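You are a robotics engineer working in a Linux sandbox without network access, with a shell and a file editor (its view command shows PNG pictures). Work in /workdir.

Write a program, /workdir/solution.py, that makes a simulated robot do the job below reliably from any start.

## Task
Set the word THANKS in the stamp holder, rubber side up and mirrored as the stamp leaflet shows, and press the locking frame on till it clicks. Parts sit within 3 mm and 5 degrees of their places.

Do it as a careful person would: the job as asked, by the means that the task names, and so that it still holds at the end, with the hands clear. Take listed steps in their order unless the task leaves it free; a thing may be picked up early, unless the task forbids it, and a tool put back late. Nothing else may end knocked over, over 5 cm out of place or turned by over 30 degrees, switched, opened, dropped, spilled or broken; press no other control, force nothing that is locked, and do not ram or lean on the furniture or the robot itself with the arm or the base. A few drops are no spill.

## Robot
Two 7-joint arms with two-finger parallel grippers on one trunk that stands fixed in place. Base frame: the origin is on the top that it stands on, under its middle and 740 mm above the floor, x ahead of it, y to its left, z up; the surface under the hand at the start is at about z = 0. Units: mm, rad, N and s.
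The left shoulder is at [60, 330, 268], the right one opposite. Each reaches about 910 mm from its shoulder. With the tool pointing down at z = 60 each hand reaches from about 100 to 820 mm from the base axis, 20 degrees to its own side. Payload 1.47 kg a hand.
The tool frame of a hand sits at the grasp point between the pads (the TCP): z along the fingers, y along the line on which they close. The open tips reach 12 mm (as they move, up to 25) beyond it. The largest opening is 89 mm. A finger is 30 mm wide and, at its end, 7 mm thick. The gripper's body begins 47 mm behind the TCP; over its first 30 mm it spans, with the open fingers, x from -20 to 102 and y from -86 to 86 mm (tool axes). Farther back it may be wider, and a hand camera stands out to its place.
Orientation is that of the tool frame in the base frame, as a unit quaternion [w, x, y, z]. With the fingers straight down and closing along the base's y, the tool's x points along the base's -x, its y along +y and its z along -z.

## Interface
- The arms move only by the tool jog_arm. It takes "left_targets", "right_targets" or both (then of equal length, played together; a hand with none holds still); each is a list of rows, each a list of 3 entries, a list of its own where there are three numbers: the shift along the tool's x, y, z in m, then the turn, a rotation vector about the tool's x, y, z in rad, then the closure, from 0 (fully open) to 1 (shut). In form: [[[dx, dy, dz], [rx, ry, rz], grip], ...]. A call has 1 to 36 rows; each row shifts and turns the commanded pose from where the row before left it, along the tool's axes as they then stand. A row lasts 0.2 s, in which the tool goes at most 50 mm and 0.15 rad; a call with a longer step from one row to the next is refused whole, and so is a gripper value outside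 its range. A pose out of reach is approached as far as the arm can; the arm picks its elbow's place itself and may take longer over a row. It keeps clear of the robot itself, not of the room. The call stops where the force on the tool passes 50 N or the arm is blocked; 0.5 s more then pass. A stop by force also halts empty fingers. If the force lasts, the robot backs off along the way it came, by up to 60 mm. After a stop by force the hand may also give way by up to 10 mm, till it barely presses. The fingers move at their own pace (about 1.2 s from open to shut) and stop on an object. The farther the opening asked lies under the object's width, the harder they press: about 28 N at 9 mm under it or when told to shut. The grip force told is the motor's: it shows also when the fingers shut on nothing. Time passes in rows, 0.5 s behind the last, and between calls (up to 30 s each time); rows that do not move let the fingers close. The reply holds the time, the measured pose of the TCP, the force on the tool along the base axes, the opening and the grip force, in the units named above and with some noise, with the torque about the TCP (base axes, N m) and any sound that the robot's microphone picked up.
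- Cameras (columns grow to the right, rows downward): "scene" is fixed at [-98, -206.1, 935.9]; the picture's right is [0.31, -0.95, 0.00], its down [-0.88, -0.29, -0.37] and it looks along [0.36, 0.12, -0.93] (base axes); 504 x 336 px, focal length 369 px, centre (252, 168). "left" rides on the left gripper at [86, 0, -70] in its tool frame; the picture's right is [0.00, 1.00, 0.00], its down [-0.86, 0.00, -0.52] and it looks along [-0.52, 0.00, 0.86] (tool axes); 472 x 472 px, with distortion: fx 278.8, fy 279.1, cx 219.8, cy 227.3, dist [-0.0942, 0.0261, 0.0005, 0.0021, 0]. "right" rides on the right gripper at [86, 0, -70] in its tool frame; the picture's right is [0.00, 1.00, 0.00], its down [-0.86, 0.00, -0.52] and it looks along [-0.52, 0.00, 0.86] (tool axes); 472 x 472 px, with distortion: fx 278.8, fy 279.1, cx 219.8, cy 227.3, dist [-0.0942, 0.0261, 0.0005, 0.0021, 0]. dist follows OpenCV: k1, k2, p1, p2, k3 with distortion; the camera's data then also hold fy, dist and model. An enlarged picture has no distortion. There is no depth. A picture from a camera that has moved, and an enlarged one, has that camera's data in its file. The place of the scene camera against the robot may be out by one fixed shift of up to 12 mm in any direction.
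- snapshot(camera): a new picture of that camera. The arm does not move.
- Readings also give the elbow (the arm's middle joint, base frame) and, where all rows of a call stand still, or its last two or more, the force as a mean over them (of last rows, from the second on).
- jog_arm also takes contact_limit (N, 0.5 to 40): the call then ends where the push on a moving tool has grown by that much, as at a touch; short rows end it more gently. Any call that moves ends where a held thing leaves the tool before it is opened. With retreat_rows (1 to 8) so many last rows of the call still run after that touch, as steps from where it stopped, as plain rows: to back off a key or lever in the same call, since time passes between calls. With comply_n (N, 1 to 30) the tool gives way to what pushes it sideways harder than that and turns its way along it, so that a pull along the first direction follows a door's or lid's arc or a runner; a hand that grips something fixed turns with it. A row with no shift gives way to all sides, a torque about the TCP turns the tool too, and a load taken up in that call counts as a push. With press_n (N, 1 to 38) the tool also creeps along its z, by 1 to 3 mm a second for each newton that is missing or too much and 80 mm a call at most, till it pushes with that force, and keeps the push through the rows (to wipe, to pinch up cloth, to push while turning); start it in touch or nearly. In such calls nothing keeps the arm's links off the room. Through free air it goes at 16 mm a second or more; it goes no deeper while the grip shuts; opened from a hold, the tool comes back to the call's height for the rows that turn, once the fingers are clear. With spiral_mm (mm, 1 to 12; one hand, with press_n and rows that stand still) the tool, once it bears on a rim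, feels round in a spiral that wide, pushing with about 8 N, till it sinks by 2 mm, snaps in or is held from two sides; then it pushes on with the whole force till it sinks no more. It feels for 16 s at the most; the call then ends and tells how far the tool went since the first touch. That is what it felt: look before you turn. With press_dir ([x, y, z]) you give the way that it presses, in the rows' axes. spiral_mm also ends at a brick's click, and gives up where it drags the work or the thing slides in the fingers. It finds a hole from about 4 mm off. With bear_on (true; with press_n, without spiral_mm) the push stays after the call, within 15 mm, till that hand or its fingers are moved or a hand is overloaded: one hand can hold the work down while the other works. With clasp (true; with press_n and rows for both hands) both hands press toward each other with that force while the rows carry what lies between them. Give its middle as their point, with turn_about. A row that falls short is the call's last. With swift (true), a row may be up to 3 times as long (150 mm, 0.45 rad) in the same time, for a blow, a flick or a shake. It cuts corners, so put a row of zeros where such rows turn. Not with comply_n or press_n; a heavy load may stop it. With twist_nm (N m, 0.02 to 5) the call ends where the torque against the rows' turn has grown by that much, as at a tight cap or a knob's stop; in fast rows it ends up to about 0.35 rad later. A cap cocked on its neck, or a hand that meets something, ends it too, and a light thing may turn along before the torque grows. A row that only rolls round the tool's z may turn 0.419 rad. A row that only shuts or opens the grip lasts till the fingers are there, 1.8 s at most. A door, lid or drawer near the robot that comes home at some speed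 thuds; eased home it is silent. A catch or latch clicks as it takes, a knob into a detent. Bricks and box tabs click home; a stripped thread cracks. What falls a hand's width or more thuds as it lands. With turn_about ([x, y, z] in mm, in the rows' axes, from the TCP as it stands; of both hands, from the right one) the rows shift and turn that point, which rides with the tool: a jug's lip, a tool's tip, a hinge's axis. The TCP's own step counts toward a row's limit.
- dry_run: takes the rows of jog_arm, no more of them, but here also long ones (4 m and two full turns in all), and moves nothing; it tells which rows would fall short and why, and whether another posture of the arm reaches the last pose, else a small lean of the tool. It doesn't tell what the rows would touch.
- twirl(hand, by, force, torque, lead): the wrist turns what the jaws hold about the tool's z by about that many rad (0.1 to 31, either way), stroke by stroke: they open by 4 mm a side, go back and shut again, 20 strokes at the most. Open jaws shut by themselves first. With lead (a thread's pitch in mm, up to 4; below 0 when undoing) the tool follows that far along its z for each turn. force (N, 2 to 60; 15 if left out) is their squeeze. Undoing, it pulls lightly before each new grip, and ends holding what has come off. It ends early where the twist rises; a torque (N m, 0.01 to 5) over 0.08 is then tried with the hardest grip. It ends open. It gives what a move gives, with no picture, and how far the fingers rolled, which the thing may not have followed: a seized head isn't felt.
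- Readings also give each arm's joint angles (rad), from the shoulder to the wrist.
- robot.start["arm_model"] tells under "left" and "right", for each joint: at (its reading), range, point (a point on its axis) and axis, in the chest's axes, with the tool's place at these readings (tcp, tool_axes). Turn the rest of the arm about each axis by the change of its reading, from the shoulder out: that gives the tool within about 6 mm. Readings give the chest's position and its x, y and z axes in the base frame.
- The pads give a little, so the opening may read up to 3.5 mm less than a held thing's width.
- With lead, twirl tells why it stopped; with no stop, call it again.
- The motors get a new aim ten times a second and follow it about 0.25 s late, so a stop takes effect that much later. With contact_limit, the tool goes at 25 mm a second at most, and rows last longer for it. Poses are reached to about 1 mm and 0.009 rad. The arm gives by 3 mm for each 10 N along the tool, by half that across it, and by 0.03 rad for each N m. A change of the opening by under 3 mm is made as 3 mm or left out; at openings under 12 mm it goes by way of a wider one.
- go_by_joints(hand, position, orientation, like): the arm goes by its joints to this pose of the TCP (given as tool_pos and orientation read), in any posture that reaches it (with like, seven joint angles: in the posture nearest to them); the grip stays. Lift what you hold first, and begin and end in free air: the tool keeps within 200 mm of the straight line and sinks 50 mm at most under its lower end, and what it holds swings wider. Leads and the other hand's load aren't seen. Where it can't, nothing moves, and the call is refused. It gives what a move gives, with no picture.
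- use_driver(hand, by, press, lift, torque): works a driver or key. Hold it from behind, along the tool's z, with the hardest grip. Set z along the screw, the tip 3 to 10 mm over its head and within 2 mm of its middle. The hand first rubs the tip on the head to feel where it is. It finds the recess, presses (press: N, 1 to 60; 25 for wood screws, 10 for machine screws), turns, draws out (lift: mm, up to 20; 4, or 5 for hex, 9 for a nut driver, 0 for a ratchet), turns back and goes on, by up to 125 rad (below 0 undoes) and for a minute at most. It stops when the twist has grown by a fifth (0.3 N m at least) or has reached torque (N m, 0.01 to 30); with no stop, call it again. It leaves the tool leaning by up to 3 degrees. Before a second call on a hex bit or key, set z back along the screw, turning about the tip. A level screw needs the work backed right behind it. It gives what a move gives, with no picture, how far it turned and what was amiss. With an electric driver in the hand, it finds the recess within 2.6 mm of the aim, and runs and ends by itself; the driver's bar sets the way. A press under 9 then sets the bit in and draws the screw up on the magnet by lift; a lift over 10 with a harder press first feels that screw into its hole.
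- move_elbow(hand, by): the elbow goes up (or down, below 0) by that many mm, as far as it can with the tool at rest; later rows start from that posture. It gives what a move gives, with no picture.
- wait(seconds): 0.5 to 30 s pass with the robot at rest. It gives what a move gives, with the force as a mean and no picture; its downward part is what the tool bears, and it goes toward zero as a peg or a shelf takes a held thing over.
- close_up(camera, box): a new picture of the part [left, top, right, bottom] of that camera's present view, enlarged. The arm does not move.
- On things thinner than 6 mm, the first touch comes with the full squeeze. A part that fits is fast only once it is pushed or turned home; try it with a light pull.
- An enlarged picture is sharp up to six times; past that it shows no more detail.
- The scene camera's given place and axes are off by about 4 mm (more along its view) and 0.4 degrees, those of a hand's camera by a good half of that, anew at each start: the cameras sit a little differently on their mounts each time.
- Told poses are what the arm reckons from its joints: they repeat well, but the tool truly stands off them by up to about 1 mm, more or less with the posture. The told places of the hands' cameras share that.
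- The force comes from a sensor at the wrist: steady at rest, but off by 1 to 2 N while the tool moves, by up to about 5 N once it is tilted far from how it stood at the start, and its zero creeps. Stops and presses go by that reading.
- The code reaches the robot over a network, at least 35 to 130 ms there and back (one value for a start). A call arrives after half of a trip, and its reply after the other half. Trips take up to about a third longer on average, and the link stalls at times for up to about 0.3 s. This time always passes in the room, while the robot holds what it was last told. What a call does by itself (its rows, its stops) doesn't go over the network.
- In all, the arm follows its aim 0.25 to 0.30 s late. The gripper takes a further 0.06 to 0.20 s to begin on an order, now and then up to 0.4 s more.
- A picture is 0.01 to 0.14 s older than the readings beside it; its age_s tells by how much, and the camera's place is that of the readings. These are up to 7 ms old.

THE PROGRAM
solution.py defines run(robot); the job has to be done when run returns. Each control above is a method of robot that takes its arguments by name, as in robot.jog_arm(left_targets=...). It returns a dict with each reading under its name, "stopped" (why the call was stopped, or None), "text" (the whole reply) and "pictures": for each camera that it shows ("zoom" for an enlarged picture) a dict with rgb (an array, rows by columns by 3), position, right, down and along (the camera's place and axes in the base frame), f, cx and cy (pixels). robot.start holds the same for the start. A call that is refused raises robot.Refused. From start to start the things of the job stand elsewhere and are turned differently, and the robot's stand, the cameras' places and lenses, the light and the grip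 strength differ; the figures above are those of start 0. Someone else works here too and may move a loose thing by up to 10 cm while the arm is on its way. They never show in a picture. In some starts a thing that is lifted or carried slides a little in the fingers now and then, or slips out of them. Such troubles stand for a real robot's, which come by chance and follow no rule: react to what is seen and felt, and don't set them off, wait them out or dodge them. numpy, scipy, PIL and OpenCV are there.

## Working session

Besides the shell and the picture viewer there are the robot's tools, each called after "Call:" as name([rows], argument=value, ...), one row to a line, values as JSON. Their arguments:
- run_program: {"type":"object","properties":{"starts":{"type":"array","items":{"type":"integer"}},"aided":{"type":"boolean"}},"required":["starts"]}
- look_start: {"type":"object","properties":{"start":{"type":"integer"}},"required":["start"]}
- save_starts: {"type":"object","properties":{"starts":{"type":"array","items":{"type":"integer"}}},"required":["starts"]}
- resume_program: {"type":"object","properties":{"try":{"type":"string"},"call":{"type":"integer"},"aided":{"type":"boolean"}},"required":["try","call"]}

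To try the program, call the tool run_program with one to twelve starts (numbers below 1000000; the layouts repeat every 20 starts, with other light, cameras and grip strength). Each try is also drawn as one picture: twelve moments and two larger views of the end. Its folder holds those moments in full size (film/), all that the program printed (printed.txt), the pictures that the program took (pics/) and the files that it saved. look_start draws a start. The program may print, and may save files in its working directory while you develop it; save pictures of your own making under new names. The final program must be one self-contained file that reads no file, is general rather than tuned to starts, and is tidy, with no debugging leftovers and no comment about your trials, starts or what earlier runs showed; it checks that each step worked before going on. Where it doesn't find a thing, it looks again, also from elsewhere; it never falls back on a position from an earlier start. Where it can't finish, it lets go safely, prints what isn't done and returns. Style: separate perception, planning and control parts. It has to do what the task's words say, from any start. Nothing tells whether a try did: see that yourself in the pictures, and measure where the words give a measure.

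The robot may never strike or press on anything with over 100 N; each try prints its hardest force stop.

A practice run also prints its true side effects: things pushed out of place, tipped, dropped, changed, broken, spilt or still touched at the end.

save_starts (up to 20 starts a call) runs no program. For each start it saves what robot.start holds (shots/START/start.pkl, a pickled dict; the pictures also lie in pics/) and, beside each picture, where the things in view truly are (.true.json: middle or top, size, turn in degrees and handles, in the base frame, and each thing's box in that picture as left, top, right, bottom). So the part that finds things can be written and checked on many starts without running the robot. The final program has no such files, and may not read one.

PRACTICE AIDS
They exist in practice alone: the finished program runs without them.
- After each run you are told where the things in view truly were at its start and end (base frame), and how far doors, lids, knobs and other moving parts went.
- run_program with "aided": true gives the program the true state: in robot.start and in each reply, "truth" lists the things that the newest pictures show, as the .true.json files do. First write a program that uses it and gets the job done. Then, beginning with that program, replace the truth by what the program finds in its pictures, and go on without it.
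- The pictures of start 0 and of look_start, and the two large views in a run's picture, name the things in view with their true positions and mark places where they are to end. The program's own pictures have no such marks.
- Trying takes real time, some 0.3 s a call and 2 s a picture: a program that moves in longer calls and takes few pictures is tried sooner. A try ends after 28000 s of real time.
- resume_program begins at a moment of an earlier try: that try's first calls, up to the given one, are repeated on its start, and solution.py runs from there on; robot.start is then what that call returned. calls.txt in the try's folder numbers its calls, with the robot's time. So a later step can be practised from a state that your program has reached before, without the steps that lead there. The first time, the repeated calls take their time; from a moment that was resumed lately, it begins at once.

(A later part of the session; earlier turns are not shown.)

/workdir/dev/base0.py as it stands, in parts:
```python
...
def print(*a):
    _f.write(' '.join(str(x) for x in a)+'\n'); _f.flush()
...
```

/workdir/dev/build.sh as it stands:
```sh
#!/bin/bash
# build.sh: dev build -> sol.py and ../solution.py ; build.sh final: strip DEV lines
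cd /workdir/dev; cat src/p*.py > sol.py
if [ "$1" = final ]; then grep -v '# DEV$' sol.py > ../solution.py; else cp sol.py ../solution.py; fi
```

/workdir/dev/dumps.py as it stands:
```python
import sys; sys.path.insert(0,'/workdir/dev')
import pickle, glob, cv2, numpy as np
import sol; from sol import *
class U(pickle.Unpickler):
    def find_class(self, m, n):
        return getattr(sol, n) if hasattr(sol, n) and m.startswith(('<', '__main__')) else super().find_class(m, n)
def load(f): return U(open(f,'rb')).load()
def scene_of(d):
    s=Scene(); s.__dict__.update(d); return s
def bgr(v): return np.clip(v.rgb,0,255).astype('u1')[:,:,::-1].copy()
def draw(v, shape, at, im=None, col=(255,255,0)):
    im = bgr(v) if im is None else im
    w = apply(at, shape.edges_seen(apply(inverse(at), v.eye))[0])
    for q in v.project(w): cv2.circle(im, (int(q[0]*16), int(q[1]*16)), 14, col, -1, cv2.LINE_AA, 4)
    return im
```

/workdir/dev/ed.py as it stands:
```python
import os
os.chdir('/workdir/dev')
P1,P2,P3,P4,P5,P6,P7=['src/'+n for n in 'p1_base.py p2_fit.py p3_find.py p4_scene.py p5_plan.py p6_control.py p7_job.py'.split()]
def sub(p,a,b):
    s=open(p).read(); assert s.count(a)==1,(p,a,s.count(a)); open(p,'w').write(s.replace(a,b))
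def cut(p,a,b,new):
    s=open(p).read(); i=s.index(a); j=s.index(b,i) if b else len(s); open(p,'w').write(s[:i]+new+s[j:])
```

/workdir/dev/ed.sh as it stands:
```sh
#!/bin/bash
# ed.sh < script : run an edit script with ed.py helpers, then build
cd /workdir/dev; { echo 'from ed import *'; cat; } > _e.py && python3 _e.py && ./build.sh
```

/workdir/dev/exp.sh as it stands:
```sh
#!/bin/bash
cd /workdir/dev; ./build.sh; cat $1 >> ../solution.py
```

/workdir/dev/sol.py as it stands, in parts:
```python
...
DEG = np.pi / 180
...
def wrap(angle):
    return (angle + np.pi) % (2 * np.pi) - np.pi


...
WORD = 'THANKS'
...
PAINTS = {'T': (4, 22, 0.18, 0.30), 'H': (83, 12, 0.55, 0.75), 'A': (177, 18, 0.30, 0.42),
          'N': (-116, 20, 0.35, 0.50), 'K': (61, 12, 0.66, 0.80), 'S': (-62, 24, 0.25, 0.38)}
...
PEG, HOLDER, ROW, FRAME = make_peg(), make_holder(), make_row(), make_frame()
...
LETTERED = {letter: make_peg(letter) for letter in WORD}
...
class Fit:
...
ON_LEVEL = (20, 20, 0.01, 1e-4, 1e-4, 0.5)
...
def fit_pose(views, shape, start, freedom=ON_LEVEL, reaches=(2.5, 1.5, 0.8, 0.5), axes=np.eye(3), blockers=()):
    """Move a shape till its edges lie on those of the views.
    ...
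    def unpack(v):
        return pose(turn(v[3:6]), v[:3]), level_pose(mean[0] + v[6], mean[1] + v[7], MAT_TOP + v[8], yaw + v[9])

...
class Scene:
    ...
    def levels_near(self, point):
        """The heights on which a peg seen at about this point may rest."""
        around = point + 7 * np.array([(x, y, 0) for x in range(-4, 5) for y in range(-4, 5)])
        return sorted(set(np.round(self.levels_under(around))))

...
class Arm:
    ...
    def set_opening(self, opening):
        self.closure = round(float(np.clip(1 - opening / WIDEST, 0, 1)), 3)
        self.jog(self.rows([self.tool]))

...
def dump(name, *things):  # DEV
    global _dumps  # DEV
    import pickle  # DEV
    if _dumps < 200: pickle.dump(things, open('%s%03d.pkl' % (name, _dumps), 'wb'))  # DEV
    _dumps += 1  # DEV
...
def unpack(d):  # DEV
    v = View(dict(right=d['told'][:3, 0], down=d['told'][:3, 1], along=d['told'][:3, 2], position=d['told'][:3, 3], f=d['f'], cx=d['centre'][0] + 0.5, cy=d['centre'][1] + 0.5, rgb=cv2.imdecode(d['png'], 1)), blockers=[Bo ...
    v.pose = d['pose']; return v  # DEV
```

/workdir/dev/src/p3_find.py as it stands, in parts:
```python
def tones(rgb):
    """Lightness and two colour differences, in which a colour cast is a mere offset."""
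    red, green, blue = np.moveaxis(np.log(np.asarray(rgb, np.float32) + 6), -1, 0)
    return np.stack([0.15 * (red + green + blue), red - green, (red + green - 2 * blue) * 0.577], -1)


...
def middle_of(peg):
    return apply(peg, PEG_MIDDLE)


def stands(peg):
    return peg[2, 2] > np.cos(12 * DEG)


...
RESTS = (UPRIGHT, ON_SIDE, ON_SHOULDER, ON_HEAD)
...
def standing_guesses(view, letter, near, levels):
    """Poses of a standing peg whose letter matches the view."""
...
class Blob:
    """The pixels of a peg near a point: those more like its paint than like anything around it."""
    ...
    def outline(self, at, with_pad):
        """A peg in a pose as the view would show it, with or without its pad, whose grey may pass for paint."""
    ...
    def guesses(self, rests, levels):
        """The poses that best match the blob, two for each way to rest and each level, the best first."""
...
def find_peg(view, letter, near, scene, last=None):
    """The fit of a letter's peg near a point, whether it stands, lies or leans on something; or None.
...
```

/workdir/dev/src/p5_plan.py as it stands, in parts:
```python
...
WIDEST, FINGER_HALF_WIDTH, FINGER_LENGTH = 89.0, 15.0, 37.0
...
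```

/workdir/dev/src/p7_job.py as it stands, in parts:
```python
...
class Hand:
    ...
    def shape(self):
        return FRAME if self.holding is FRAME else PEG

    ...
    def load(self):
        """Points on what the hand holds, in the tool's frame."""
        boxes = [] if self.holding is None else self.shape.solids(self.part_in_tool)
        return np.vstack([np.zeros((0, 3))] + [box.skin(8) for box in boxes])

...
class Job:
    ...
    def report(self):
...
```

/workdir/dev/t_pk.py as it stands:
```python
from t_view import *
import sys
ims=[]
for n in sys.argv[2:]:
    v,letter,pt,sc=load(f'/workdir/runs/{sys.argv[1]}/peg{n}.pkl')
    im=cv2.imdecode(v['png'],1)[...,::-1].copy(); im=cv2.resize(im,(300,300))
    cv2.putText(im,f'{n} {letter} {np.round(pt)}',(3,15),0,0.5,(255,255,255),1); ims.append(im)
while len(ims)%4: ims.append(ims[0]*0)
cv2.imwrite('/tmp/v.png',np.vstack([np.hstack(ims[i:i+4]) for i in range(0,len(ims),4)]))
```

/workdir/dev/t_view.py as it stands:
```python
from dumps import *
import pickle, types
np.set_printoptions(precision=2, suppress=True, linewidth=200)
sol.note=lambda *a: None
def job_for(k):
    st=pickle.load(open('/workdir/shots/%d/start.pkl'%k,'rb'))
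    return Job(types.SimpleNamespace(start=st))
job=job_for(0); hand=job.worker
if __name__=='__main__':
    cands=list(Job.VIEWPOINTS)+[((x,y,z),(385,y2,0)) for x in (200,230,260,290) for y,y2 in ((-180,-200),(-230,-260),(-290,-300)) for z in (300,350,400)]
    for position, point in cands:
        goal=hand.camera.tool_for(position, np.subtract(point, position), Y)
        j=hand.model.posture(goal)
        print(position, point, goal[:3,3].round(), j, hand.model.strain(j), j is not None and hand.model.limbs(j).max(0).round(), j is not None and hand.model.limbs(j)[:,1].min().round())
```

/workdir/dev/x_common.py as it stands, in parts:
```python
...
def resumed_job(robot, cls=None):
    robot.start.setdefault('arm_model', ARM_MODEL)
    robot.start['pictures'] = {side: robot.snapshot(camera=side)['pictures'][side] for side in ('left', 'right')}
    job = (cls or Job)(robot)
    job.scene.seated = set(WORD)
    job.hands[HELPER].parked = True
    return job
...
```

```bash
cd /workdir/dev; cat > t_pk3.py <<'E'
from t_view import *
import sys
from multiprocessing import Pool
Blob.bears_paint=lambda s,a: True
def one(f):
    try: v,letter,pt,sc=load(f)
    except Exception: return
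    job.scene.__dict__.update(sc)
    if job.scene.board is None or max(job.scene.levels_near(pt))>0.5: return
    view=unpack(v); blob=Blob(view,letter,pt)
    st=standing_guesses(view,letter,pt,[0.])
    fit=st and fit_pose([view],LETTERED[letter],st[0],ON_LEVEL,(1.5,.8,.5))
    if not fit or fit.support<0.7:
        fits=[fit_pose([view],PEG,at,ON_LEVEL,(3,2,1.2,.6)) for at in blob.guesses(RESTS[1:3],[0.])]
        fit=max(fits,key=lambda f:f.support,default=None)
    if not fit or fit.support<0.7: return
    inside=blob.outline(fit.pose,False)
    t=cv2.resize(view.smooth,inside.shape[::-1],interpolation=cv2.INTER_AREA)[inside]
    tt=tones(t); hue=wrap(np.arctan2(tt[:,2],tt[:,1])-PAINTS[letter][0]*DEG)/DEG+PAINTS[letter][0]
    return f[14:],letter,stands(fit.pose),blob.lead[inside].mean(),*np.percentile(hue,(25,50,75)),*np.percentile(np.hypot(tt[:,1],tt[:,2]),(25,50,75))
if __name__=='__main__':
    with Pool(2) as p: R=[r for r in p.map(one,sorted(glob.glob('/workdir/runs/0[3-5]*/peg*.pkl')),20) if r]
    pickle.dump(R,open('/tmp/R.pkl','wb'))
    for L in WORD:
        for s in (True,False):
            a=np.array([r[3:] for r in R if r[1]==L and r[2]==s])
            if len(a): print(L,s,len(a),'lead',np.percentile(a[:,0],(0,10,50)),'hue50',np.percentile(a[:,2],(0,50,100)).round(),'sat50',np.percentile(a[:,5],(0,50,100)))
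E
time OMP_NUM_THREADS=1 python t_pk3.py
```

```text
T True 10 lead [0.48 0.53 0.87] hue50 [12. 15. 22.] sat50 [0.41 0.48 0.52]
T False 14 lead [0.18 0.75 0.82] hue50 [-4.  3. 15.] sat50 [0.26 0.45 0.49]
H True 15 lead [0.79 0.8  0.84] hue50 [75. 77. 81.] sat50 [0.93 0.97 1.1 ]
H False 1 lead [0.91 0.91 0.91] hue50 [79. 79. 79.] sat50 [1.04 1.04 1.04]
A True 19 lead [0.02 0.06 0.14] hue50 [136. 145. 165.] sat50 [0.35 0.37 0.42]
A False 48 lead [0.35 0.48 0.67] hue50 [156. 178. 189.] sat50 [0.27 0.43 0.55]
N True 9 lead [0.47 0.58 0.76] hue50 [-112. -109. -107.] sat50 [0.42 0.5  0.64]
N False 35 lead [0.54 0.78 0.82] hue50 [-114. -112. -108.] sat50 [0.43 0.69 0.76]
K True 13 lead [0.82 0.83 0.85] hue50 [60. 61. 62.] sat50 [0.93 0.97 1.1 ]
K False 63 lead [0.46 0.81 0.87] hue50 [59. 60. 63.] sat50 [0.68 0.98 1.11]
S True 22 lead [0.19 0.21 0.29] hue50 [-51. -39. -29.] sat50 [0.27 0.37 0.43]
S False 47 lead [0.58 0.75 0.79] hue50 [-63. -59. -50.] sat50 [0.42 0.51 0.55]
real	0m49.855s
user	1m29.764s
sys	0m4.892s
```

```bash
cd /workdir/dev; cat t_reg.py; sed -n 1,40p t_find.py
```

```text
from dumps import *
import sol_old, random, time, sys
from multiprocessing import Pool
fs=glob.glob('/workdir/runs/02[5-9]*_start*/peg*.pkl')+glob.glob('/workdir/runs/03*_start*/peg*.pkl'); random.seed(1); random.shuffle(fs)
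fs=['/workdir/runs/033_start24/peg%03d.pkl'%k for k in (42,47,48)]+sorted(glob.glob('/workdir/runs/033_start26/peg0[6-9]*.pkl'))+fs[:int(sys.argv[1])]
sol.note=sol_old.note=lambda *a:None
def one(f):
    d, letter, point, sc = load(f)[:4]
    s0=sol_old.Scene(); s0.__dict__.update(sc)
    a=sol_old.find_peg(sol_old.unpack(d),letter,point,s0); b=find_peg(unpack(d),letter,point,scene_of(sc))
    def t(x): return x and (middle_of(x.pose).round().tolist(), int(np.degrees(np.arccos(min(1,x.pose[2,2])))), round(x.support,2))
    if (a is None)!=(b is None) or a and (np.linalg.norm(middle_of(a.pose)-middle_of(b.pose))>2 or angle_between(a.pose[:3,2],b.pose[:3,2])>0.1): return f[14:],letter,t(a),t(b)
with Pool(2) as p:
    for r in p.imap(one,fs):
        if r: print(*r,flush=True)
print(len(fs))
import sys,time; sys.path.insert(0,'/workdir/dev')
from data import *; from sol import *
np.set_printoptions(precision=1,suppress=True,linewidth=200)
FIX=pickle.load(open('fix.pkl','rb'))
def err(at,t,off=(0,0,0),per=180):
    if at is None: return 'None'
    T=true_level(t)@pose(at=off); d=apply(inverse(T),at[:3,3]); return '(%.0f,%.0f,%.1f)'%(d[0],d[1],(np.degrees(heading(at[:3,0]))-t['yaw']+per/2)%per-per/2)
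for r in RUNS:
    idx=load(r); T=idx[5]['truth']
    for e in idx:
        if e['tag']!='full': continue
        t0=time.time(); v=View(e['pic'],FIX[(r,e['hand'])]); b=find_board(v,(280,0)); L=find_leaflet(v,b)
        h=find_bar(v,HOLDER,b[:3,3],200); f=find_bar(v,FRAME,b[:3,3],220)
        print(r[-1],e['hand'][0],'board',err(b,T['stamp project board']),'leaf',err(L,T['stamp leaflet'],(0,-96.5,0)),'hol',err(h and h.pose,T['stamp holder']),h and round(h.support,2),'fr',err(f and f.pose,T['locking frame']),f and round(f.support,2),white_balance(v,b).round(2)*10,round(time.time()-t0,1))
```

```bash
cd /workdir/dev; cat src_bak_ctx9a/p*.py > sol_old.py; ./ed.sh <<'E'
sub(P1, """PAINTS = {'T': (4, 22, 0.18, 0.30), 'H': (83, 12, 0.55, 0.75), 'A': (177, 18, 0.30, 0.42),
          'N': (-116, 20, 0.35, 0.50), 'K': (61, 12, 0.66, 0.80), 'S': (-62, 24, 0.25, 0.38)}""",
"""PAINTS = {'T': (8, 25, 0.18, 0.30), 'H': (83, 12, 0.55, 0.75), 'A': (162, 39, 0.29, 0.41),
          'N': (-116, 20, 0.35, 0.50), 'K': (61, 12, 0.66, 0.80), 'S': (-53, 33, 0.24, 0.37)}""")
E
OMP_NUM_THREADS=1 python t_pk3.py; sed -i 's#^fs=glob.*#fs=glob.glob("/workdir/runs/0[3-5]*_start*/peg*.pkl"); random.seed(1); random.shuffle(fs)#; s#^fs=\[.*#fs=sorted(glob.glob("/workdir/runs/05[34]_start107/peg0[2-7]*.pkl"))+fs[:int(sys.argv[1])]#' t_reg.py; time OMP_NUM_THREADS=1 timeout 500 python t_reg.py 500
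```

```text
T True 10 lead [0.78 0.83 0.89] hue50 [12. 15. 22.] sat50 [0.41 0.48 0.52]
T False 14 lead [0.21 0.82 0.93] hue50 [-4.  3. 15.] sat50 [0.26 0.45 0.49]
H True 15 lead [0.79 0.8  0.84] hue50 [75. 77. 81.] sat50 [0.93 0.97 1.1 ]
H False 1 lead [0.91 0.91 0.91] hue50 [79. 79. 79.] sat50 [1.04 1.04 1.04]
A True 19 lead [0.46 0.49 0.58] hue50 [136. 145. 165.] sat50 [0.35 0.37 0.42]
A False 49 lead [0.13 0.65 0.75] hue50 [156. 178. 189.] sat50 [0.27 0.43 0.55]
N True 9 lead [0.47 0.58 0.76] hue50 [-112. -109. -107.] sat50 [0.42 0.5  0.64]
N False 35 lead [0.54 0.78 0.82] hue50 [-114. -112. -108.] sat50 [0.43 0.69 0.76]
K True 13 lead [0.82 0.83 0.85] hue50 [60. 61. 62.] sat50 [0.93 0.97 1.1 ]
K False 63 lead [0.46 0.81 0.87] hue50 [59. 60. 63.] sat50 [0.68 0.98 1.11]
S True 22 lead [0.38 0.39 0.75] hue50 [-51. -39. -29.] sat50 [0.27 0.37 0.43]
S False 47 lead [0.76 0.78 0.82] hue50 [-63. -59. -50.] sat50 [0.42 0.51 0.55]
053_start107/peg052.pkl K ([208.0, 59.0, 28.0], 179, 0.86) None
053_start107/peg056.pkl K ([209.0, 34.0, 28.0], 179, 0.97) None
053_start107/peg060.pkl K ([211.0, 44.0, 21.0], 97, 0.89) None
053_start107/peg064.pkl K ([209.0, 35.0, 28.0], 179, 0.88) None
054_start107/peg020.pkl A None ([289.0, 330.0, 18.0], 0, 0.83)
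054_start107/peg021.pkl A None ([288.0, 329.0, 18.0], 0, 0.8)
054_start107/peg026.pkl A None ([289.0, 330.0, 18.0], 0, 0.85)
054_start107/peg027.pkl A None ([288.0, 329.0, 18.0], 0, 0.82)
053_start107/peg052.pkl K ([208.0, 59.0, 28.0], 179, 0.86) None
real	8m20.015s
user	0m1.141s
sys	0m0.171s
```

```bash
cd /workdir/dev; pkill -f t_reg.py; python - <<'E'
import pickle
R=pickle.load(open('/tmp/R.pkl','rb'))
for r in R:
    if r[3]<0.4: print(r[:3],[round(float(x),2) for x in r[3:]])
E
cat t_starts.py | head -40
```

```text
('033_start21/peg053.pkl', 'S', np.True_) [0.39, -44.95, -35.35, -23.59, 0.22, 0.27, 0.34]
('033_start21/peg061.pkl', 'S', np.True_) [0.39, -44.99, -36.47, -24.4, 0.22, 0.28, 0.34]
('033_start21/peg072.pkl', 'S', np.True_) [0.39, -45.29, -36.31, -24.08, 0.22, 0.27, 0.34]
('033_start21/peg086.pkl', 'S', np.True_) [0.38, -44.88, -35.56, -23.77, 0.22, 0.27, 0.34]
('033_start21/peg096.pkl', 'S', np.True_) [0.39, -44.65, -34.87, -24.49, 0.22, 0.28, 0.34]
('033_start21/peg103.pkl', 'S', np.True_) [0.39, -44.95, -36.05, -23.87, 0.22, 0.27, 0.34]
('033_start21/peg122.pkl', 'S', np.True_) [0.39, -45.09, -36.18, -24.5, 0.22, 0.28, 0.34]
('034_start45/peg040.pkl', 'A', np.False_) [0.13, 134.46, 169.69, 171.4, 0.27, 0.29, 0.31]
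('035_start54/peg031.pkl', 'T', np.False_) [0.21, -17.78, -4.34, 32.25, 0.22, 0.26, 0.51]
import pickle,glob,numpy as np
np.set_printoptions(precision=2,suppress=True,linewidth=200)
n=0; P={'left':[],'right':[]}
for f in sorted(glob.glob('/workdir/shots/*/start.pkl'),key=lambda f:int(f.split('/')[-2])):
    s=pickle.load(open(f,'rb')); n+=1
    for side in ('right','left'):
        q=np.array(s[side+'_joint angles']); p=np.array(s[side+'_tool_pos']); P[side].append(np.r_[p,q,s[side+'_elbow']])
        if q[1]>0.3 or abs(q[2])>1.05 or abs(p[1])>450 or abs(q[4])>0.8 or abs(s[side+'_orientation'][2])<0.99 or (side=='right' and p[1]<-330):
            print(f.split('/')[-2].rjust(4),side,p.round().astype(int),q,np.array(s[side+'_elbow']).round(), s[side+'_orientation'])
print(n)
for k,v in P.items(): print(k,np.min(v,0),np.max(v,0),sep='\n')
```

```bash
cd /workdir/dev; python t_pk.py 034_start45 040; cp /tmp/v.png /tmp/v1.png; python t_pk.py 035_start54 031; python - <<'E'
import cv2,numpy as np
cv2.imwrite('/tmp/v.png',np.hstack([cv2.imread('/tmp/v1.png')[:,:300],cv2.imread('/tmp/v.png')[:,:300]]))
from t_view import *
sol.note=print
for f in ('034_start45/peg040.pkl','035_start54/peg031.pkl'):
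    v,l,p,sc=load('/workdir/runs/'+f); r=find_peg(unpack(v),l,p,scene_of(sc)); print(r and (middle_of(r.pose),r.support))
E
```

```text
  peg A [(np.float64(1.48), 0.82, 97)]
(array([186.42,  61.34,  11.02]), 0.8173803091049194)
  peg T [(np.float64(1.82), 0.88, 89)]
(array([272.51, 313.64,  10.  ]), 0.8820512890815735)
```

View /tmp/v.png

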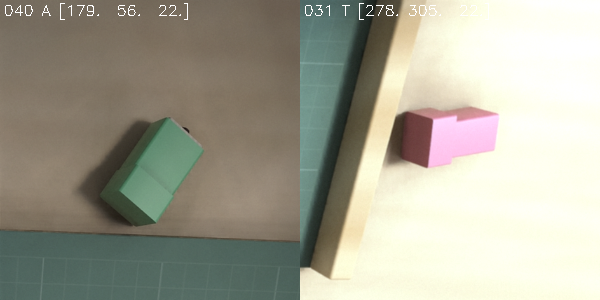

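```bash
cd /workdir/dev; cat x_common.py > x_res2.py; cat >> x_res2.py <<'E'
def run(robot):
    job = resumed_job(robot); job.scene.seated = set('THAN'); job.back_off = lambda: None
    job.worker.arm.set_opening(WIDEST)
    for stage in (job.work, job.empty_hands, job.withdraw):
        stage()
    job.report()
E
./exp.sh x_res2.py; sed -n 404,425p ../runs/053_start107/calls.txt | tr '\n' ';'; sed -n 466,475p ../runs/053_start107/calls.txt | tr '\n' ';'
```

```text
404 439.7 s jog_arm;405 441.2 s jog_arm;406 442.7 s jog_arm;407 443.7 s wait;408 444.9 s jog_arm;409 446.0 s wait;410 447.6 s jog_arm;411 447.7 s dry_run;412 448.3 s dry_run;413 449.5 s jog_arm;414 450.7 s jog_arm;415 454.5 s go_by_joints;416 454.6 s dry_run;417 455.6 s wait;418 455.7 s close_up;419 458.1 s close_up;420 460.5 s close_up;421 462.0 s close_up;422 462.0 s close_up;423 462.1 s close_up;424 462.2 s close_up;425 462.3 s close_up;466 540.7 s jog_arm;467 541.8 s wait;468 556.2 s wait;469 557.0 s jog_arm;470 558.1 s wait;471 559.7 s jog_arm;472 559.8 s dry_run;473 560.7 s dry_run;474 561.5 s jog_arm;475 565.2 s go_by_joints;
```

Call:
resume_program(try="053_start107", call=415, aided=true)

```text
start 107: the program ran to its end; ended at 890 s after 372 calls; force stops 0; side effects: none; picture: runs/055_start107/film.png
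truly, at the start (base frame, mm): pink letter peg middle [270.0, 173.0, 28.0], turned -62.0 degrees; yellow letter peg middle [333.0, -173.0, 28.0], turned 109.0 degrees; green letter peg middle [70.0, 63.0, 11.0], turned -105.0 degrees; blue letter peg middle [129.0, 152.0, 28.0], turned 23.0 degrees; orange letter peg middle [65.0, -51.0, 11.0], turned 132.0 degrees; purple letter peg middle [142.0, -110.0, 28.0], turned -14.0 degrees; locking frame middle [305.0, -29.0, 18.0], turned -108.0 degrees; stamp leaflet middle [489.0, -46.0, 133.0], turned -87.0 degrees; purple scrapbook album middle [517.0, 575.0, 48.0], turned -95.0 degrees; grey scrapbook album middle [517.0, 575.0, 16.0], turned -87.0 degrees; stamp project board middle [227.0, 0.0, 14.0], turned -90.0 degrees; stamp holder middle [209.0, 0.0, 21.0], turned -90.0 degrees
truly, at the end (base frame, mm): pink letter peg middle [210.0, -55.0, 38.0], turned -90.0 degrees; yellow letter peg middle [210.0, -33.0, 38.0], turned 90.0 degrees; green letter peg middle [210.0, -9.0, 38.0], turned -90.0 degrees; blue letter peg middle [210.0, 14.0, 38.0], turned 90.0 degrees; orange letter peg middle [209.0, 38.0, 38.0], turned -90.0 degrees; purple letter peg middle [210.0, 61.0, 38.0], turned 90.0 degrees; locking frame middle [210.0, 2.0, 30.0], turned -90.0 degrees; red twine spool middle [577.0, -530.0, 40.0], turned 90.0 degrees
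The word is set and the frame has clicked on.
```

```bash
cd /workdir/runs/055_start107; grep -v "snap\|^bar\|^holder\|^frame\|calib" log.txt | awk '/survey/{f=1} f' | cut -c1-190 | head -60
```

```text
survey {'S': array([ 142., -109.,   28.])} [208.9    1.    11.28] 2
  swing r [269.8  78.  316.4] q [ 0.89 -0.1   0.08  1.93  0.26  1.3  -2.32] [-0.08 -0.    0.08  0.    0.01 -0.   -0.01] None 
  peg K []
  peg K [(np.float64(0.44), 0.5, 168), (np.float64(0.43), 0.59, 179), (np.float64(0.43), 0.59, 179)]
  peg K [(np.float64(0.94), 0.97, 179), (np.float64(0.94), 0.97, 179), (np.float64(0.94), 0.97, 179)]
  peg K []
survey {'S': array([ 142., -109.,   28.])} [208.9    1.    11.28] 1
  swing r [ 276.8 -210.5  321.6] q [ 0.54 -0.68 -0.02  2.33 -0.02  1.62 -2.57] [ 0.02  0.   -0.02 -0.   -0.01  0.    0.01] None 
  peg K [(np.float64(0.82), 0.68, 153), (np.float64(0.82), 0.73, 171), (np.float64(0.8), 0.61, 99)]
  peg K [(np.float64(0.66), 0.88, 179), (np.float64(0.66), 0.88, 179), (np.float64(0.55), 0.56, 97)]
  peg K []
survey {'S': array([ 142., -109.,   28.])} [208.9    1.    11.28] 1
  swing r [259.5  40.5 199.8] q [ 1.08 -0.13 -0.    2.27 -0.    1.   -2.57] [ 0.01  0.   -0.   -0.   -0.    0.    0.  ] None 
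  swing r [342.6 208.7 217. ] q [ 0.95  0.39  0.    1.63  0.49  1.05 -2.59] [ 0.  0. -0. -0. -0.  0.  0.] None 
survey {'S': array([ 142., -109.,   28.])} [208.9    1.    11.28] 1
  swing r [192.6 -32.4 254.3] q [ 0.75 -0.61  0.    2.62  0.68  1.19 -1.6 ] [-0.   -0.    0.    0.    0.01  0.   -0.01] None 
  peg K [(np.float64(1.83), 0.92, 97)]
survey {'S': array([ 142., -109.,   28.]), 'K': array([  13., -100.,   11.])} [208.9    1.    11.28] 0
  jog r 1 {} [192.7 -32.3 254.2] q [ 0.75 -0.61  0.01  2.61  0.68  1.19 -1.59] F [1.3, -0.8, -1.3] op 34.00 None 
  swing r [ 142.3 -106.7  105.2] q [ 1.21 -0.3   0.04  2.7  -0.02  1.09 -0.07] [-0.04 -0.    0.04  0.    0.01  0.   -0.01] None 
  peg S [(np.float64(1.82), 0.91, 0), (np.float64(1.82), 0.91, 0), (np.float64(1.82), 0.91, 0)]
hover S stand right tip [-0.    5.25 16.52] tool z [-0.08 -0.33 -0.94] [ 142.1  -109.33   10.  ] [0.34 0.  ] 0.91
  jog r 1 {} [ 142.8 -106.2   91.6] q [ 1.2  -0.26  0.04  2.72 -0.02  1.04 -0.07] F [-0.2, -1.0, 0.7] op 34.00 None 
  jog r 9 {'contact_limit': 5} [ 142.8 -105.6   49.6] q [ 1.19 -0.13  0.05  2.75 -0.03  0.87 -0.07] F [-0.1, -1.3, 0.8] op 34.00 None 
  jog r 1 {} [ 142.9 -105.5   49.6] q [ 1.19 -0.13  0.05  2.75 -0.03  0.87 -0.07] F [0.0, -1.2, 0.9] op 20.00 None 
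  jog r 3 {} [ 142.8 -105.8  104.8] q [ 1.19 -0.3   0.05  2.7  -0.01  1.09 -0.09] F [-0.4, -0.9, 0.4] op 20.00 None 
held [ 0.06  0.22 -0.2 ] [-0.12  0.11  0.12] 0.86 181
  swing r [288.8 122.9 104.8] q [1.06 0.53 0.01 1.65 0.07 1.31 0.17] [-0.01  0.    0.01 -0.   -0.01  0.    0.  ] None 
  jog r 1 {} [287.6 123.   95.2] q [1.06 0.54 0.01 1.67 0.07 1.28 0.17] F [0.3, -1.3, 0.0] op 20.00 None 
set down stand [286. 120.  10.]
held [-0.06 -0.11  0.03] [ 0.05 -0.05 -0.06] 0.90 183
  jog r 1 {} [289.1 122.3  89.6] q [1.06 0.55 0.01 1.67 0.07 1.27 0.17] F [0.3, -1.4, 0.4] op 20.00 None 
  jog r 7 {'contact_limit': 5} [288.8 122.8  55.5] q [1.06 0.59 0.02 1.7  0.06 1.19 0.17] F [0.1, -1.4, 0.5] op 20.00 None 
  jog r 9 {'contact_limit': 4} [289.  123.   49.5] q [1.06 0.61 0.02 1.69 0.06 1.18 0.17] F [0.0, -1.6, 1.0] op 20.00 stopped in row 6 (right hand): the force on the tool changed by as much 
  jog r 1 {} [289.  123.   49.5] q [1.06 0.61 0.02 1.69 0.06 1.18 0.17] F [0.2, -1.5, 0.3] op 30.00 None 
  jog r 3 {} [288.7 123.1 104.7] q [1.05 0.53 0.03 1.66 0.06 1.3  0.17] F [0.1, -1.3, 0.1] op 30.00 None 
  jog r 1 {} [288.4 122.9 104.5] q [1.05 0.53 0.02 1.66 0.06 1.3  0.17] F [0.1, -1.5, 0.1] op 34.00 None 
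  swing r [269.7  -0.3 280. ] q [ 0.99 -0.78  0.02  2.87 -0.7   0.3   0.87] [-0.02 -0.    0.03  0.    0.04 -0.01 -0.03] None 
  jog r 8 {} [   6.5 -106.5  279.5] q [ 1.7  -1.32  0.71  2.86 -0.12  1.24  1.3 ] F [0.9, 1.9, 0.9] op 34.00 None 
  jog r 6 {} [   4.8 -106.8   88.6] q [ 2.24 -0.47  0.29  3.07 -0.89  0.95  2.45] F [0.9, 1.7, 0.8] op 34.00 None 
  peg K [(np.float64(1.93), 0.99, 97), (np.float64(1.93), 0.99, 97), (np.float64(1.93), 0.99, 97)]
hover K stand right tip [0.   4.45 7.83] tool z [ 0.55  0.5  -0.67] [ 26.32 -88.29  13.49] [0.12 0.  ] 0.99
  jog r 1 {} [   6.2 -106.4   75.6] q [ 2.2  -0.41  0.31  3.06 -0.95  0.91  2.52] F [1.0, 1.8, 0.9] op 34.00 None 
  jog r 9 {'contact_limit': 5} [   6.8 -105.6   33.9] q [ 2.09 -0.12  0.36  3.   -1.2   0.87  2.81] F [0.8, 1.9, 0.9] op 34.00 None 
  jog r 1 {} [   6.8 -105.7   33.9] q [ 2.1  -0.12  0.36  3.   -1.2   0.87  2.81] F [1.0, 1.7, 1.0] op 20.00 None 
  jog r 3 {} [   7.8 -106.6   88.1] q [ 2.23 -0.47  0.3   3.07 -0.9   0.95  2.45] F [0.6, 1.6, 0.6] op 20.00 None 
held [ 0.89 -0.49 -0.64] [0.04 1.15 0.11] 0.90 72
  jog r 6 {} [   7.  -106.   280.7] q [ 2.38 -0.98  0.21  2.8  -0.65  1.51  1.86] F [1.0, 1.8, 0.6] op 20.00 None 
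  jog r 8 {} [269.3   2.3 280.6] q [ 2.09 -1.16 -0.77  2.77 -1.52  1.13  1.35] F [1.0, 1.4, 0.7] op 20.00 None 
  swing r [250.2  67.2 105.4] q [0.87 0.17 0.02 2.26 0.71 0.95 0.91] [-0.01 -0.    0.02  0.   -0.   -0.    0.  ] None 
  jog r 2 {} [233.1 132.7 105. ] q [0.93 0.29 0.08 2.11 0.72 0.91 1.03] F [1.4, -1.2, -1.2] op 20.00 None 
  jog r 1 {} [230.6 132.9  87.4] q [0.93 0.32 0.09 2.12 0.74 0.87 1.  ] F [1.4, -1.5, -1.1] op 20.00 None 
set down stand [218.77 141.25  13.71]
held [-0.65  1.29  0.53] [ 0.   -0.93  0.03] 0.80 74
  jog r 1 {} [232.4 134.1  81.6] q [0.94 0.34 0.09 2.11 0.73 0.86 1.  ] F [1.3, -1.2, -1.2] op 20.00 None 
  jog r 7 {'contact_limit': 5} [233.3 134.1  48. ] q [0.93 0.41 0.1  2.11 0.77 0.8  0.95] F [1.2, -1.4, -1.1] op 20.00 None 
  jog r 10 {'contact_limit': 4} [233.3 133.8  42.1] q [0.93 0.43 0.1  2.11 0.78 0.79 0.94] F [1.1, -1.6, -0.7] op 20.00 stopped in row 5 (right hand): the force on the tool changed by as muc
  jog r 1 {} [233.3 133.8  42. ] q [0.93 0.43 0.1  2.11 0.78 0.78 0.94] F [1.2, -1.5, -1.1] op 30.40 None 
  jog r 3 {} [232.9 134.   96.9] q [0.93 0.3  0.09 2.11 0.71 0.89 1.03] F [1.4, -1.3, -1.1] op 30.40 None 
  jog r 1 {} [232.9 133.8 105.3] q [0.93 0.29 0.09 2.11 0.71 0.9  1.04] F [1.5, -1.3, -0.9] op 30.40 None 
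```

```bash
cd /workdir/dev; ./build.sh; cp -r src src_bak_ctx9b; df -h /workdir | tail -1; du -sh ../runs
```

```text
/dev/vda        252G  8.7G   73G  11% /
7.0G	../runs
```

Call:
run_program(starts=[110,111,112,113,114,115,116,117,118,119,127,129], aided=true)

```text
start 110: the program ran to its end; ended at 449 s after 458 calls; force stops 0; side effects: none; picture: runs/056_start110/film.png
truly, at the start (base frame, mm): pink letter peg middle [235.0, -5.0, 28.0], turned 140.0 degrees; yellow letter peg middle [393.0, -285.0, 18.0], turned 79.0 degrees; green letter peg middle [258.0, -245.0, 28.0], turned 95.0 degrees; blue letter peg middle [235.0, 134.0, 28.0], turned -38.0 degrees; orange letter peg middle [237.0, 80.0, 28.0], turned -68.0 degrees; purple letter peg middle [251.0, -117.0, 28.0], turned 18.0 degrees; locking frame middle [395.0, -50.0, 18.0], turned -88.0 degrees; stamp leaflet middle [579.0, -112.0, 133.0], turned -86.0 degrees; stamp holder middle [309.0, -50.0, 21.0], turned -90.0 degrees; stamp project board middle [327.0, -50.0, 14.0], turned -90.0 degrees
truly, at the end (base frame, mm): pink letter peg middle [310.0, -106.0, 38.0], turned -90.0 degrees; yellow letter peg middle [310.0, -83.0, 38.0], turned -90.0 degrees; green letter peg middle [310.0, -60.0, 38.0], turned -90.0 degrees; blue letter peg middle [310.0, -36.0, 38.0], turned 90.0 degrees; orange letter peg middle [310.0, -13.0, 38.0], turned -90.0 degrees; purple letter peg middle [310.0, 10.0, 38.0], turned 90.0 degrees; locking frame middle [310.0, -48.0, 30.0], turned -90.0 degrees; stamp leaflet middle [579.0, -112.0, 133.0], turned -86.0 degrees
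The word is set and the frame has clicked on.

start 111: the program ran to its end; ended at 1149 s after 983 calls; force stops 0; side effects: none; picture: runs/056_start111/film.png
truly, at the start (base frame, mm): pink letter peg middle [206.0, 192.0, 28.0], turned 14.0 degrees; yellow letter peg middle [288.0, -112.0, 28.0], turned -58.0 degrees; green letter peg middle [73.0, 144.0, 11.0], turned -37.0 degrees; blue letter peg middle [263.0, 174.0, 28.0], turned 105.0 degrees; orange letter peg middle [60.0, 102.0, 11.0], turned 117.0 degrees; locking frame middle [295.0, 50.0, 18.0], turned -88.0 degrees; stamp leaflet middle [475.0, 34.0, 133.0], turned -87.0 degrees; stamp holder middle [209.0, 50.0, 21.0], turned -90.0 degrees; stamp project board middle [227.0, 50.0, 14.0], turned -90.0 degrees; purple scrapbook album middle [517.0, 625.0, 48.0], turned -95.0 degrees; grey scrapbook album middle [517.0, 625.0, 16.0], turned -87.0 degrees
truly, at the end (base frame, mm): pink letter peg middle [209.0, -7.0, 38.0], turned -90.0 degrees; yellow letter peg middle [209.0, 16.0, 38.0], turned -90.0 degrees; green letter peg middle [209.0, 39.0, 38.0], turned -90.0 degrees; blue letter peg middle [209.0, 62.0, 38.0], turned 90.0 degrees; orange letter peg middle [209.0, 85.0, 38.0], turned -90.0 degrees; purple letter peg middle [209.0, 108.0, 38.0], turned 90.0 degrees; locking frame middle [205.0, 51.0, 47.0], turned -91.0 degrees; red twine spool middle [577.0, -480.0, 40.0], turned 90.0 degrees
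Looking again: the right arm was stopped on its way: stopped in row 1 (right hand): the held thing left the tool; the commanded pose is now the measured one
Looking again: the board, the leaflet or the holder was not found
Looking again: the board, the leaflet or the holder was not found
Looking again: the board, the leaflet or the holder was not found
Looking again: the board, the leaflet or the holder was not found
Looking again: the board, the leaflet or the holder was not found
Looking again: the board, the leaflet or the holder was not found
Looking again: the board, the leaflet or the holder was not found
Not done: the frame has not clicked on.

start 112: the program ran to its end; ended at 407 s after 428 calls; force stops 0; side effects: none; picture: runs/056_start112/film.png
truly, at the start (base frame, mm): pink letter peg middle [234.0, 25.0, 28.0], turned 75.0 degrees; yellow letter peg middle [408.0, -131.0, 28.0], turned 153.0 degrees; green letter peg middle [253.0, -132.0, 28.0], turned -26.0 degrees; blue letter peg middle [312.0, -98.0, 28.0], turned -23.0 degrees; orange letter peg middle [229.0, 119.0, 28.0], turned 133.0 degrees; purple letter peg middle [250.0, -20.0, 28.0], turned 45.0 degrees; locking frame middle [388.0, 8.0, 18.0], turned 104.0 degrees; stamp leaflet middle [574.0, 151.0, 133.0], turned -86.0 degrees; stamp holder middle [309.0, 50.0, 21.0], turned -90.0 degrees; stamp project board middle [327.0, 50.0, 14.0], turned -90.0 degrees; red twine spool middle [677.0, -480.0, 40.0], turned 90.0 degrees
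truly, at the end (base frame, mm): pink letter peg middle [309.0, -5.0, 38.0], turned -90.0 degrees; yellow letter peg middle [310.0, 18.0, 38.0], turned -89.0 degrees; green letter peg middle [309.0, 40.0, 38.0], turned -90.0 degrees; blue letter peg middle [309.0, 64.0, 38.0], turned 90.0 degrees; orange letter peg middle [309.0, 87.0, 38.0], turned -90.0 degrees; purple letter peg middle [310.0, 110.0, 38.0], turned 90.0 degrees; locking frame middle [309.0, 52.0, 30.0], turned 90.0 degrees; red twine spool middle [677.0, -480.0, 40.0], turned 90.0 degrees
The word is set and the frame has clicked on.

start 113: the program ran to its end; ended at 518 s after 520 calls; force stops 0; side effects: none; picture: runs/056_start113/film.png
truly, at the start (base frame, mm): pink letter peg middle [248.0, 244.0, 28.0], turned 177.0 degrees; yellow letter peg middle [437.0, -126.0, 28.0], turned 102.0 degrees; blue letter peg middle [250.0, 70.0, 28.0], turned 84.0 degrees; orange letter peg middle [252.0, -31.0, 28.0], turned 164.0 degrees; purple letter peg middle [184.0, 168.0, 10.0], turned -56.0 degrees; locking frame middle [395.0, 50.0, 18.0], turned -88.0 degrees; stamp leaflet middle [585.0, 72.0, 133.0], turned -96.0 degrees; stamp holder middle [309.0, 50.0, 21.0], turned -90.0 degrees; stamp project board middle [327.0, 50.0, 14.0], turned -90.0 degrees
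truly, at the end (base frame, mm): pink letter peg middle [310.0, -6.0, 38.0], turned -90.0 degrees; yellow letter peg middle [310.0, 17.0, 38.0], turned 90.0 degrees; green letter peg middle [310.0, 41.0, 38.0], turned -90.0 degrees; blue letter peg middle [310.0, 64.0, 38.0], turned 90.0 degrees; orange letter peg middle [310.0, 87.0, 38.0], turned -90.0 degrees; purple letter peg middle [310.0, 110.0, 38.0], turned -90.0 degrees; locking frame middle [310.0, 52.0, 30.0], turned -90.0 degrees; red twine spool middle [677.0, -480.0, 40.0], turned 90.0 degrees
Looking again: the right arm was stopped on its way: stopped (right hand): the held thing left the tool; the commanded pose is now the measured one
The word is set and the frame has clicked on.

start 114: the program ran to its end; ended at 633 s after 656 calls; force stops 0; side effects: none; picture: runs/056_start114/film.png
truly, at the start (base frame, mm): pink letter peg middle [88.0, 233.0, 10.0], turned -166.0 degrees; yellow letter peg middle [308.0, -75.0, 28.0], turned -50.0 degrees; green letter peg middle [153.0, -124.0, 28.0], turned 33.0 degrees; blue letter peg middle [196.0, 202.0, 28.0], turned -100.0 degrees; orange letter peg middle [153.0, -27.0, 28.0], turned -117.0 degrees; purple letter peg middle [78.0, -50.0, 11.0], turned -67.0 degrees; locking frame middle [295.0, 50.0, 18.0], turned -88.0 degrees; stamp leaflet middle [474.0, 61.0, 133.0], turned -88.0 degrees; stamp holder middle [209.0, 50.0, 21.0], turned -90.0 degrees; stamp project board middle [227.0, 50.0, 14.0], turned -90.0 degrees
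truly, at the end (base frame, mm): pink letter peg middle [209.0, -7.0, 38.0], turned -90.0 degrees; yellow letter peg middle [209.0, 16.0, 38.0], turned -90.0 degrees; green letter peg middle [210.0, 40.0, 38.0], turned -90.0 degrees; blue letter peg middle [209.0, 63.0, 38.0], turned -90.0 degrees; orange letter peg middle [210.0, 86.0, 38.0], turned -90.0 degrees; purple letter peg middle [210.0, 109.0, 38.0], turned -90.0 degrees; locking frame middle [210.0, 51.0, 30.0], turned -90.0 degrees; red twine spool middle [577.0, -480.0, 40.0], turned 90.0 degrees
The word is set and the frame has clicked on.

start 115: the program ran to its end; ended at 595 s after 622 calls; force stops 0; side effects: none; picture: runs/056_start115/film.png
truly, at the start (base frame, mm): pink letter peg middle [266.0, 68.0, 28.0], turned -145.0 degrees; yellow letter peg middle [376.0, -290.0, 28.0], turned 89.0 degrees; green letter peg middle [320.0, 11.0, 28.0], turned 24.0 degrees; blue letter peg middle [167.0, -210.0, 10.0], turned -68.0 degrees; orange letter peg middle [222.0, 89.0, 28.0], turned -115.0 degrees; purple letter peg middle [253.0, -168.0, 28.0], turned 160.0 degrees; locking frame middle [395.0, -100.0, 18.0], turned -88.0 degrees; stamp leaflet middle [580.0, -17.0, 133.0], turned -84.0 degrees; stamp holder middle [309.0, -100.0, 21.0], turned -90.0 degrees; stamp project board middle [327.0, -100.0, 14.0], turned -90.0 degrees
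truly, at the end (base frame, mm): pink letter peg middle [311.0, -156.0, 38.0], turned -90.0 degrees; yellow letter peg middle [311.0, -132.0, 38.0], turned 90.0 degrees; green letter peg middle [310.0, -110.0, 38.0], turned -90.0 degrees; blue letter peg middle [310.0, -87.0, 38.0], turned -90.0 degrees; orange letter peg middle [310.0, -63.0, 38.0], turned -90.0 degrees; purple letter peg middle [310.0, -40.0, 38.0], turned -90.0 degrees; locking frame middle [310.0, -98.0, 30.0], turned -90.0 degrees; stamp holder middle [310.0, -98.0, 21.0], turned -90.0 degrees; stamp project board middle [327.0, -100.0, 14.0], turned -90.0 degrees; red twine spool middle [677.0, -630.0, 40.0], turned 90.0 degrees
Looking again: the part slipped out of the fingers
Looking again: the fingers shut to 0.0 mm
The word is set and the frame has clicked on.

start 116: the program ran to its end; ended at 755 s after 758 calls; force stops 0; side effects: none; picture: runs/056_start116/film.png
truly, at the start (base frame, mm): pink letter peg middle [223.0, -55.0, 28.0], turned 93.0 degrees; yellow letter peg middle [408.0, -190.0, 28.0], turned 174.0 degrees; green letter peg middle [259.0, -19.0, 28.0], turned -4.0 degrees; blue letter peg middle [243.0, 139.0, 28.0], turned -145.0 degrees; orange letter peg middle [312.0, 108.0, 28.0], turned -81.0 degrees; purple letter peg middle [229.0, 46.0, 28.0], turned -55.0 degrees; locking frame middle [395.0, -50.0, 18.0], turned -88.0 degrees; stamp leaflet middle [590.0, 22.0, 133.0], turned -90.0 degrees; stamp holder middle [309.0, -50.0, 21.0], turned -90.0 degrees; stamp project board middle [327.0, -50.0, 14.0], turned -90.0 degrees
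truly, at the end (base frame, mm): pink letter peg middle [310.0, -107.0, 38.0], turned -90.0 degrees; yellow letter peg middle [310.0, -84.0, 38.0], turned -90.0 degrees; green letter peg middle [310.0, -61.0, 38.0], turned -90.0 degrees; blue letter peg middle [310.0, -38.0, 38.0], turned -90.0 degrees; orange letter peg middle [310.0, -14.0, 38.0], turned -90.0 degrees; locking frame middle [310.0, -49.0, 30.0], turned -90.0 degrees
Looking again: the fingers shut to 0.0 mm
The word is set and the frame has clicked on.

start 117: the program ran to its end; ended at 475 s after 501 calls; force stops 0; side effects: none; picture: runs/056_start117/film.png
truly, at the start (base frame, mm): pink letter peg middle [296.0, 177.0, 28.0], turned 82.0 degrees; yellow letter peg middle [392.0, -133.0, 28.0], turned 27.0 degrees; green letter peg middle [253.0, -110.0, 28.0], turned 175.0 degrees; blue letter peg middle [256.0, 111.0, 28.0], turned 153.0 degrees; orange letter peg middle [223.0, 25.0, 28.0], turned -113.0 degrees; purple letter peg middle [168.0, -129.0, 11.0], turned -83.0 degrees; locking frame middle [395.0, 50.0, 18.0], turned -88.0 degrees; stamp leaflet middle [569.0, -26.0, 133.0], turned -88.0 degrees; stamp holder middle [309.0, 50.0, 21.0], turned -90.0 degrees; stamp project board middle [327.0, 50.0, 14.0], turned -90.0 degrees
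truly, at the end (base frame, mm): pink letter peg middle [310.0, -5.0, 38.0], turned -90.0 degrees; yellow letter peg middle [310.0, 18.0, 38.0], turned 90.0 degrees; green letter peg middle [310.0, 41.0, 38.0], turned -90.0 degrees; blue letter peg middle [310.0, 64.0, 38.0], turned 90.0 degrees; orange letter peg middle [310.0, 87.0, 38.0], turned -90.0 degrees; purple letter peg middle [310.0, 110.0, 38.0], turned -90.0 degrees; locking frame middle [310.0, 52.0, 30.0], turned -90.0 degrees; red twine spool middle [677.0, -480.0, 40.0], turned 90.0 degrees
Looking again: the fingers shut to 0.0 mm
The word is set and the frame has clicked on.

start 118: the program ran to its end; ended at 479 s after 504 calls; force stops 0; side effects: none; picture: runs/056_start118/film.png
truly, at the start (base frame, mm): pink letter peg middle [219.0, -33.0, 28.0], turned 49.0 degrees; yellow letter peg middle [385.0, -164.0, 28.0], turned 90.0 degrees; green letter peg middle [169.0, 106.0, 10.0], turned 67.0 degrees; blue letter peg middle [246.0, 187.0, 28.0], turned -69.0 degrees; orange letter peg middle [268.0, -128.0, 28.0], turned 46.0 degrees; purple letter peg middle [335.0, -117.0, 28.0], turned -160.0 degrees; locking frame middle [401.0, 12.0, 18.0], turned -71.0 degrees; stamp leaflet middle [588.0, 42.0, 133.0], turned -84.0 degrees; stamp holder middle [309.0, 0.0, 21.0], turned -90.0 degrees; stamp project board middle [327.0, 0.0, 14.0], turned -90.0 degrees; red twine spool middle [677.0, -530.0, 40.0], turned 90.0 degrees
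truly, at the end (base frame, mm): pink letter peg middle [310.0, -56.0, 38.0], turned -90.0 degrees; yellow letter peg middle [310.0, -33.0, 38.0], turned 90.0 degrees; green letter peg middle [310.0, -10.0, 38.0], turned -90.0 degrees; blue letter peg middle [310.0, 13.0, 38.0], turned 90.0 degrees; orange letter peg middle [310.0, 37.0, 38.0], turned -90.0 degrees; purple letter peg middle [310.0, 60.0, 38.0], turned -90.0 degrees; locking frame middle [310.0, 1.0, 30.0], turned -90.0 degrees; red twine spool middle [677.0, -530.0, 40.0], turned 90.0 degrees
The word is set and the frame has clicked on.

start 119: the program ran to its end; ended at 409 s after 440 calls; force stops 0; side effects: none; picture: runs/056_start119/film.png
truly, at the start (base frame, mm): pink letter peg middle [262.0, 147.0, 28.0], turned 83.0 degrees; yellow letter peg middle [416.0, -192.0, 28.0], turned -97.0 degrees; green letter peg middle [322.0, -139.0, 28.0], turned -87.0 degrees; blue letter peg middle [299.0, 131.0, 28.0], turned -3.0 degrees; orange letter peg middle [232.0, 75.0, 28.0], turned -164.0 degrees; purple letter peg middle [256.0, -164.0, 28.0], turned -161.0 degrees; locking frame middle [395.0, 0.0, 18.0], turned -88.0 degrees; stamp leaflet middle [584.0, 32.0, 133.0], turned -85.0 degrees; stamp holder middle [309.0, 0.0, 21.0], turned -90.0 degrees; stamp project board middle [327.0, 0.0, 14.0], turned -90.0 degrees; purple scrapbook album middle [617.0, 575.0, 48.0], turned -95.0 degrees
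truly, at the end (base frame, mm): pink letter peg middle [310.0, -56.0, 38.0], turned -90.0 degrees; yellow letter peg middle [310.0, -33.0, 38.0], turned -90.0 degrees; green letter peg middle [310.0, -10.0, 38.0], turned -90.0 degrees; blue letter peg middle [310.0, 13.0, 38.0], turned 90.0 degrees; orange letter peg middle [310.0, 37.0, 38.0], turned -90.0 degrees; purple letter peg middle [310.0, 60.0, 38.0], turned -90.0 degrees; locking frame middle [310.0, 2.0, 30.0], turned -90.0 degrees; red twine spool middle [677.0, -530.0, 40.0], turned 90.0 degrees
Looking again: the S is no longer where it was
The word is set and the frame has clicked on.

start 127: the program ran to its end; ended at 594 s after 610 calls; force stops 0; side effects: none; picture: runs/056_start127/film.png
truly, at the start (base frame, mm): pink letter peg middle [270.0, 173.0, 28.0], turned -62.0 degrees; yellow letter peg middle [333.0, -173.0, 28.0], turned 109.0 degrees; green letter peg middle [70.0, 63.0, 11.0], turned -105.0 degrees; blue letter peg middle [129.0, 152.0, 28.0], turned 23.0 degrees; orange letter peg middle [65.0, -51.0, 11.0], turned 132.0 degrees; purple letter peg middle [142.0, -110.0, 28.0], turned -14.0 degrees; locking frame middle [305.0, -29.0, 18.0], turned -108.0 degrees; stamp leaflet middle [489.0, -46.0, 133.0], turned -87.0 degrees; stamp project board middle [227.0, 0.0, 14.0], turned -90.0 degrees; stamp holder middle [209.0, 0.0, 21.0], turned -90.0 degrees
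truly, at the end (base frame, mm): pink letter peg middle [209.0, -55.0, 38.0], turned -90.0 degrees; yellow letter peg middle [209.0, -32.0, 38.0], turned 90.0 degrees; green letter peg middle [210.0, -9.0, 38.0], turned -90.0 degrees; blue letter peg middle [210.0, 14.0, 38.0], turned 90.0 degrees; orange letter peg middle [210.0, 38.0, 38.0], turned -90.0 degrees; purple letter peg middle [210.0, 61.0, 38.0], turned 90.0 degrees; locking frame middle [209.0, 3.0, 30.0], turned -90.0 degrees; red twine spool middle [577.0, -530.0, 40.0], turned 90.0 degrees
The word is set and the frame has clicked on.

start 129: the program ran to its end; ended at 570 s after 630 calls; force stops 0; side effects: none; picture: runs/056_start129/film.png
truly, at the start (base frame, mm): pink letter peg middle [139.0, -46.0, 28.0], turned 12.0 degrees; yellow letter peg middle [297.0, -122.0, 28.0], turned -125.0 degrees; green letter peg middle [142.0, 157.0, 28.0], turned -11.0 degrees; blue letter peg middle [58.0, -98.0, 10.0], turned 30.0 degrees; orange letter peg middle [205.0, 143.0, 28.0], turned 149.0 degrees; purple letter peg middle [126.0, 10.0, 28.0], turned -152.0 degrees; locking frame middle [295.0, 0.0, 18.0], turned -88.0 degrees; stamp leaflet middle [482.0, -91.0, 133.0], turned -92.0 degrees; stamp holder middle [209.0, 0.0, 21.0], turned -90.0 degrees; stamp project board middle [227.0, 0.0, 14.0], turned -90.0 degrees; purple scrapbook album middle [517.0, 575.0, 48.0], turned -95.0 degrees; grey scrapbook album middle [517.0, 575.0, 16.0], turned -87.0 degrees
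truly, at the end (base frame, mm): pink letter peg middle [209.0, -57.0, 38.0], turned -90.0 degrees; yellow letter peg middle [209.0, -34.0, 38.0], turned -90.0 degrees; green letter peg middle [209.0, -11.0, 38.0], turned -90.0 degrees; blue letter peg middle [209.0, 12.0, 38.0], turned -90.0 degrees; orange letter peg middle [209.0, 35.0, 38.0], turned -90.0 degrees; purple letter peg middle [209.0, 59.0, 38.0], turned -90.0 degrees; locking frame middle [209.0, 1.0, 30.0], turned -90.0 degrees; red twine spool middle [577.0, -530.0, 40.0], turned 90.0 degrees; stamp leaflet middle [482.0, -91.0, 133.0], turned -92.0 degrees
Looking again: the A is no longer where it was
The word is set and the frame has clicked on.
```

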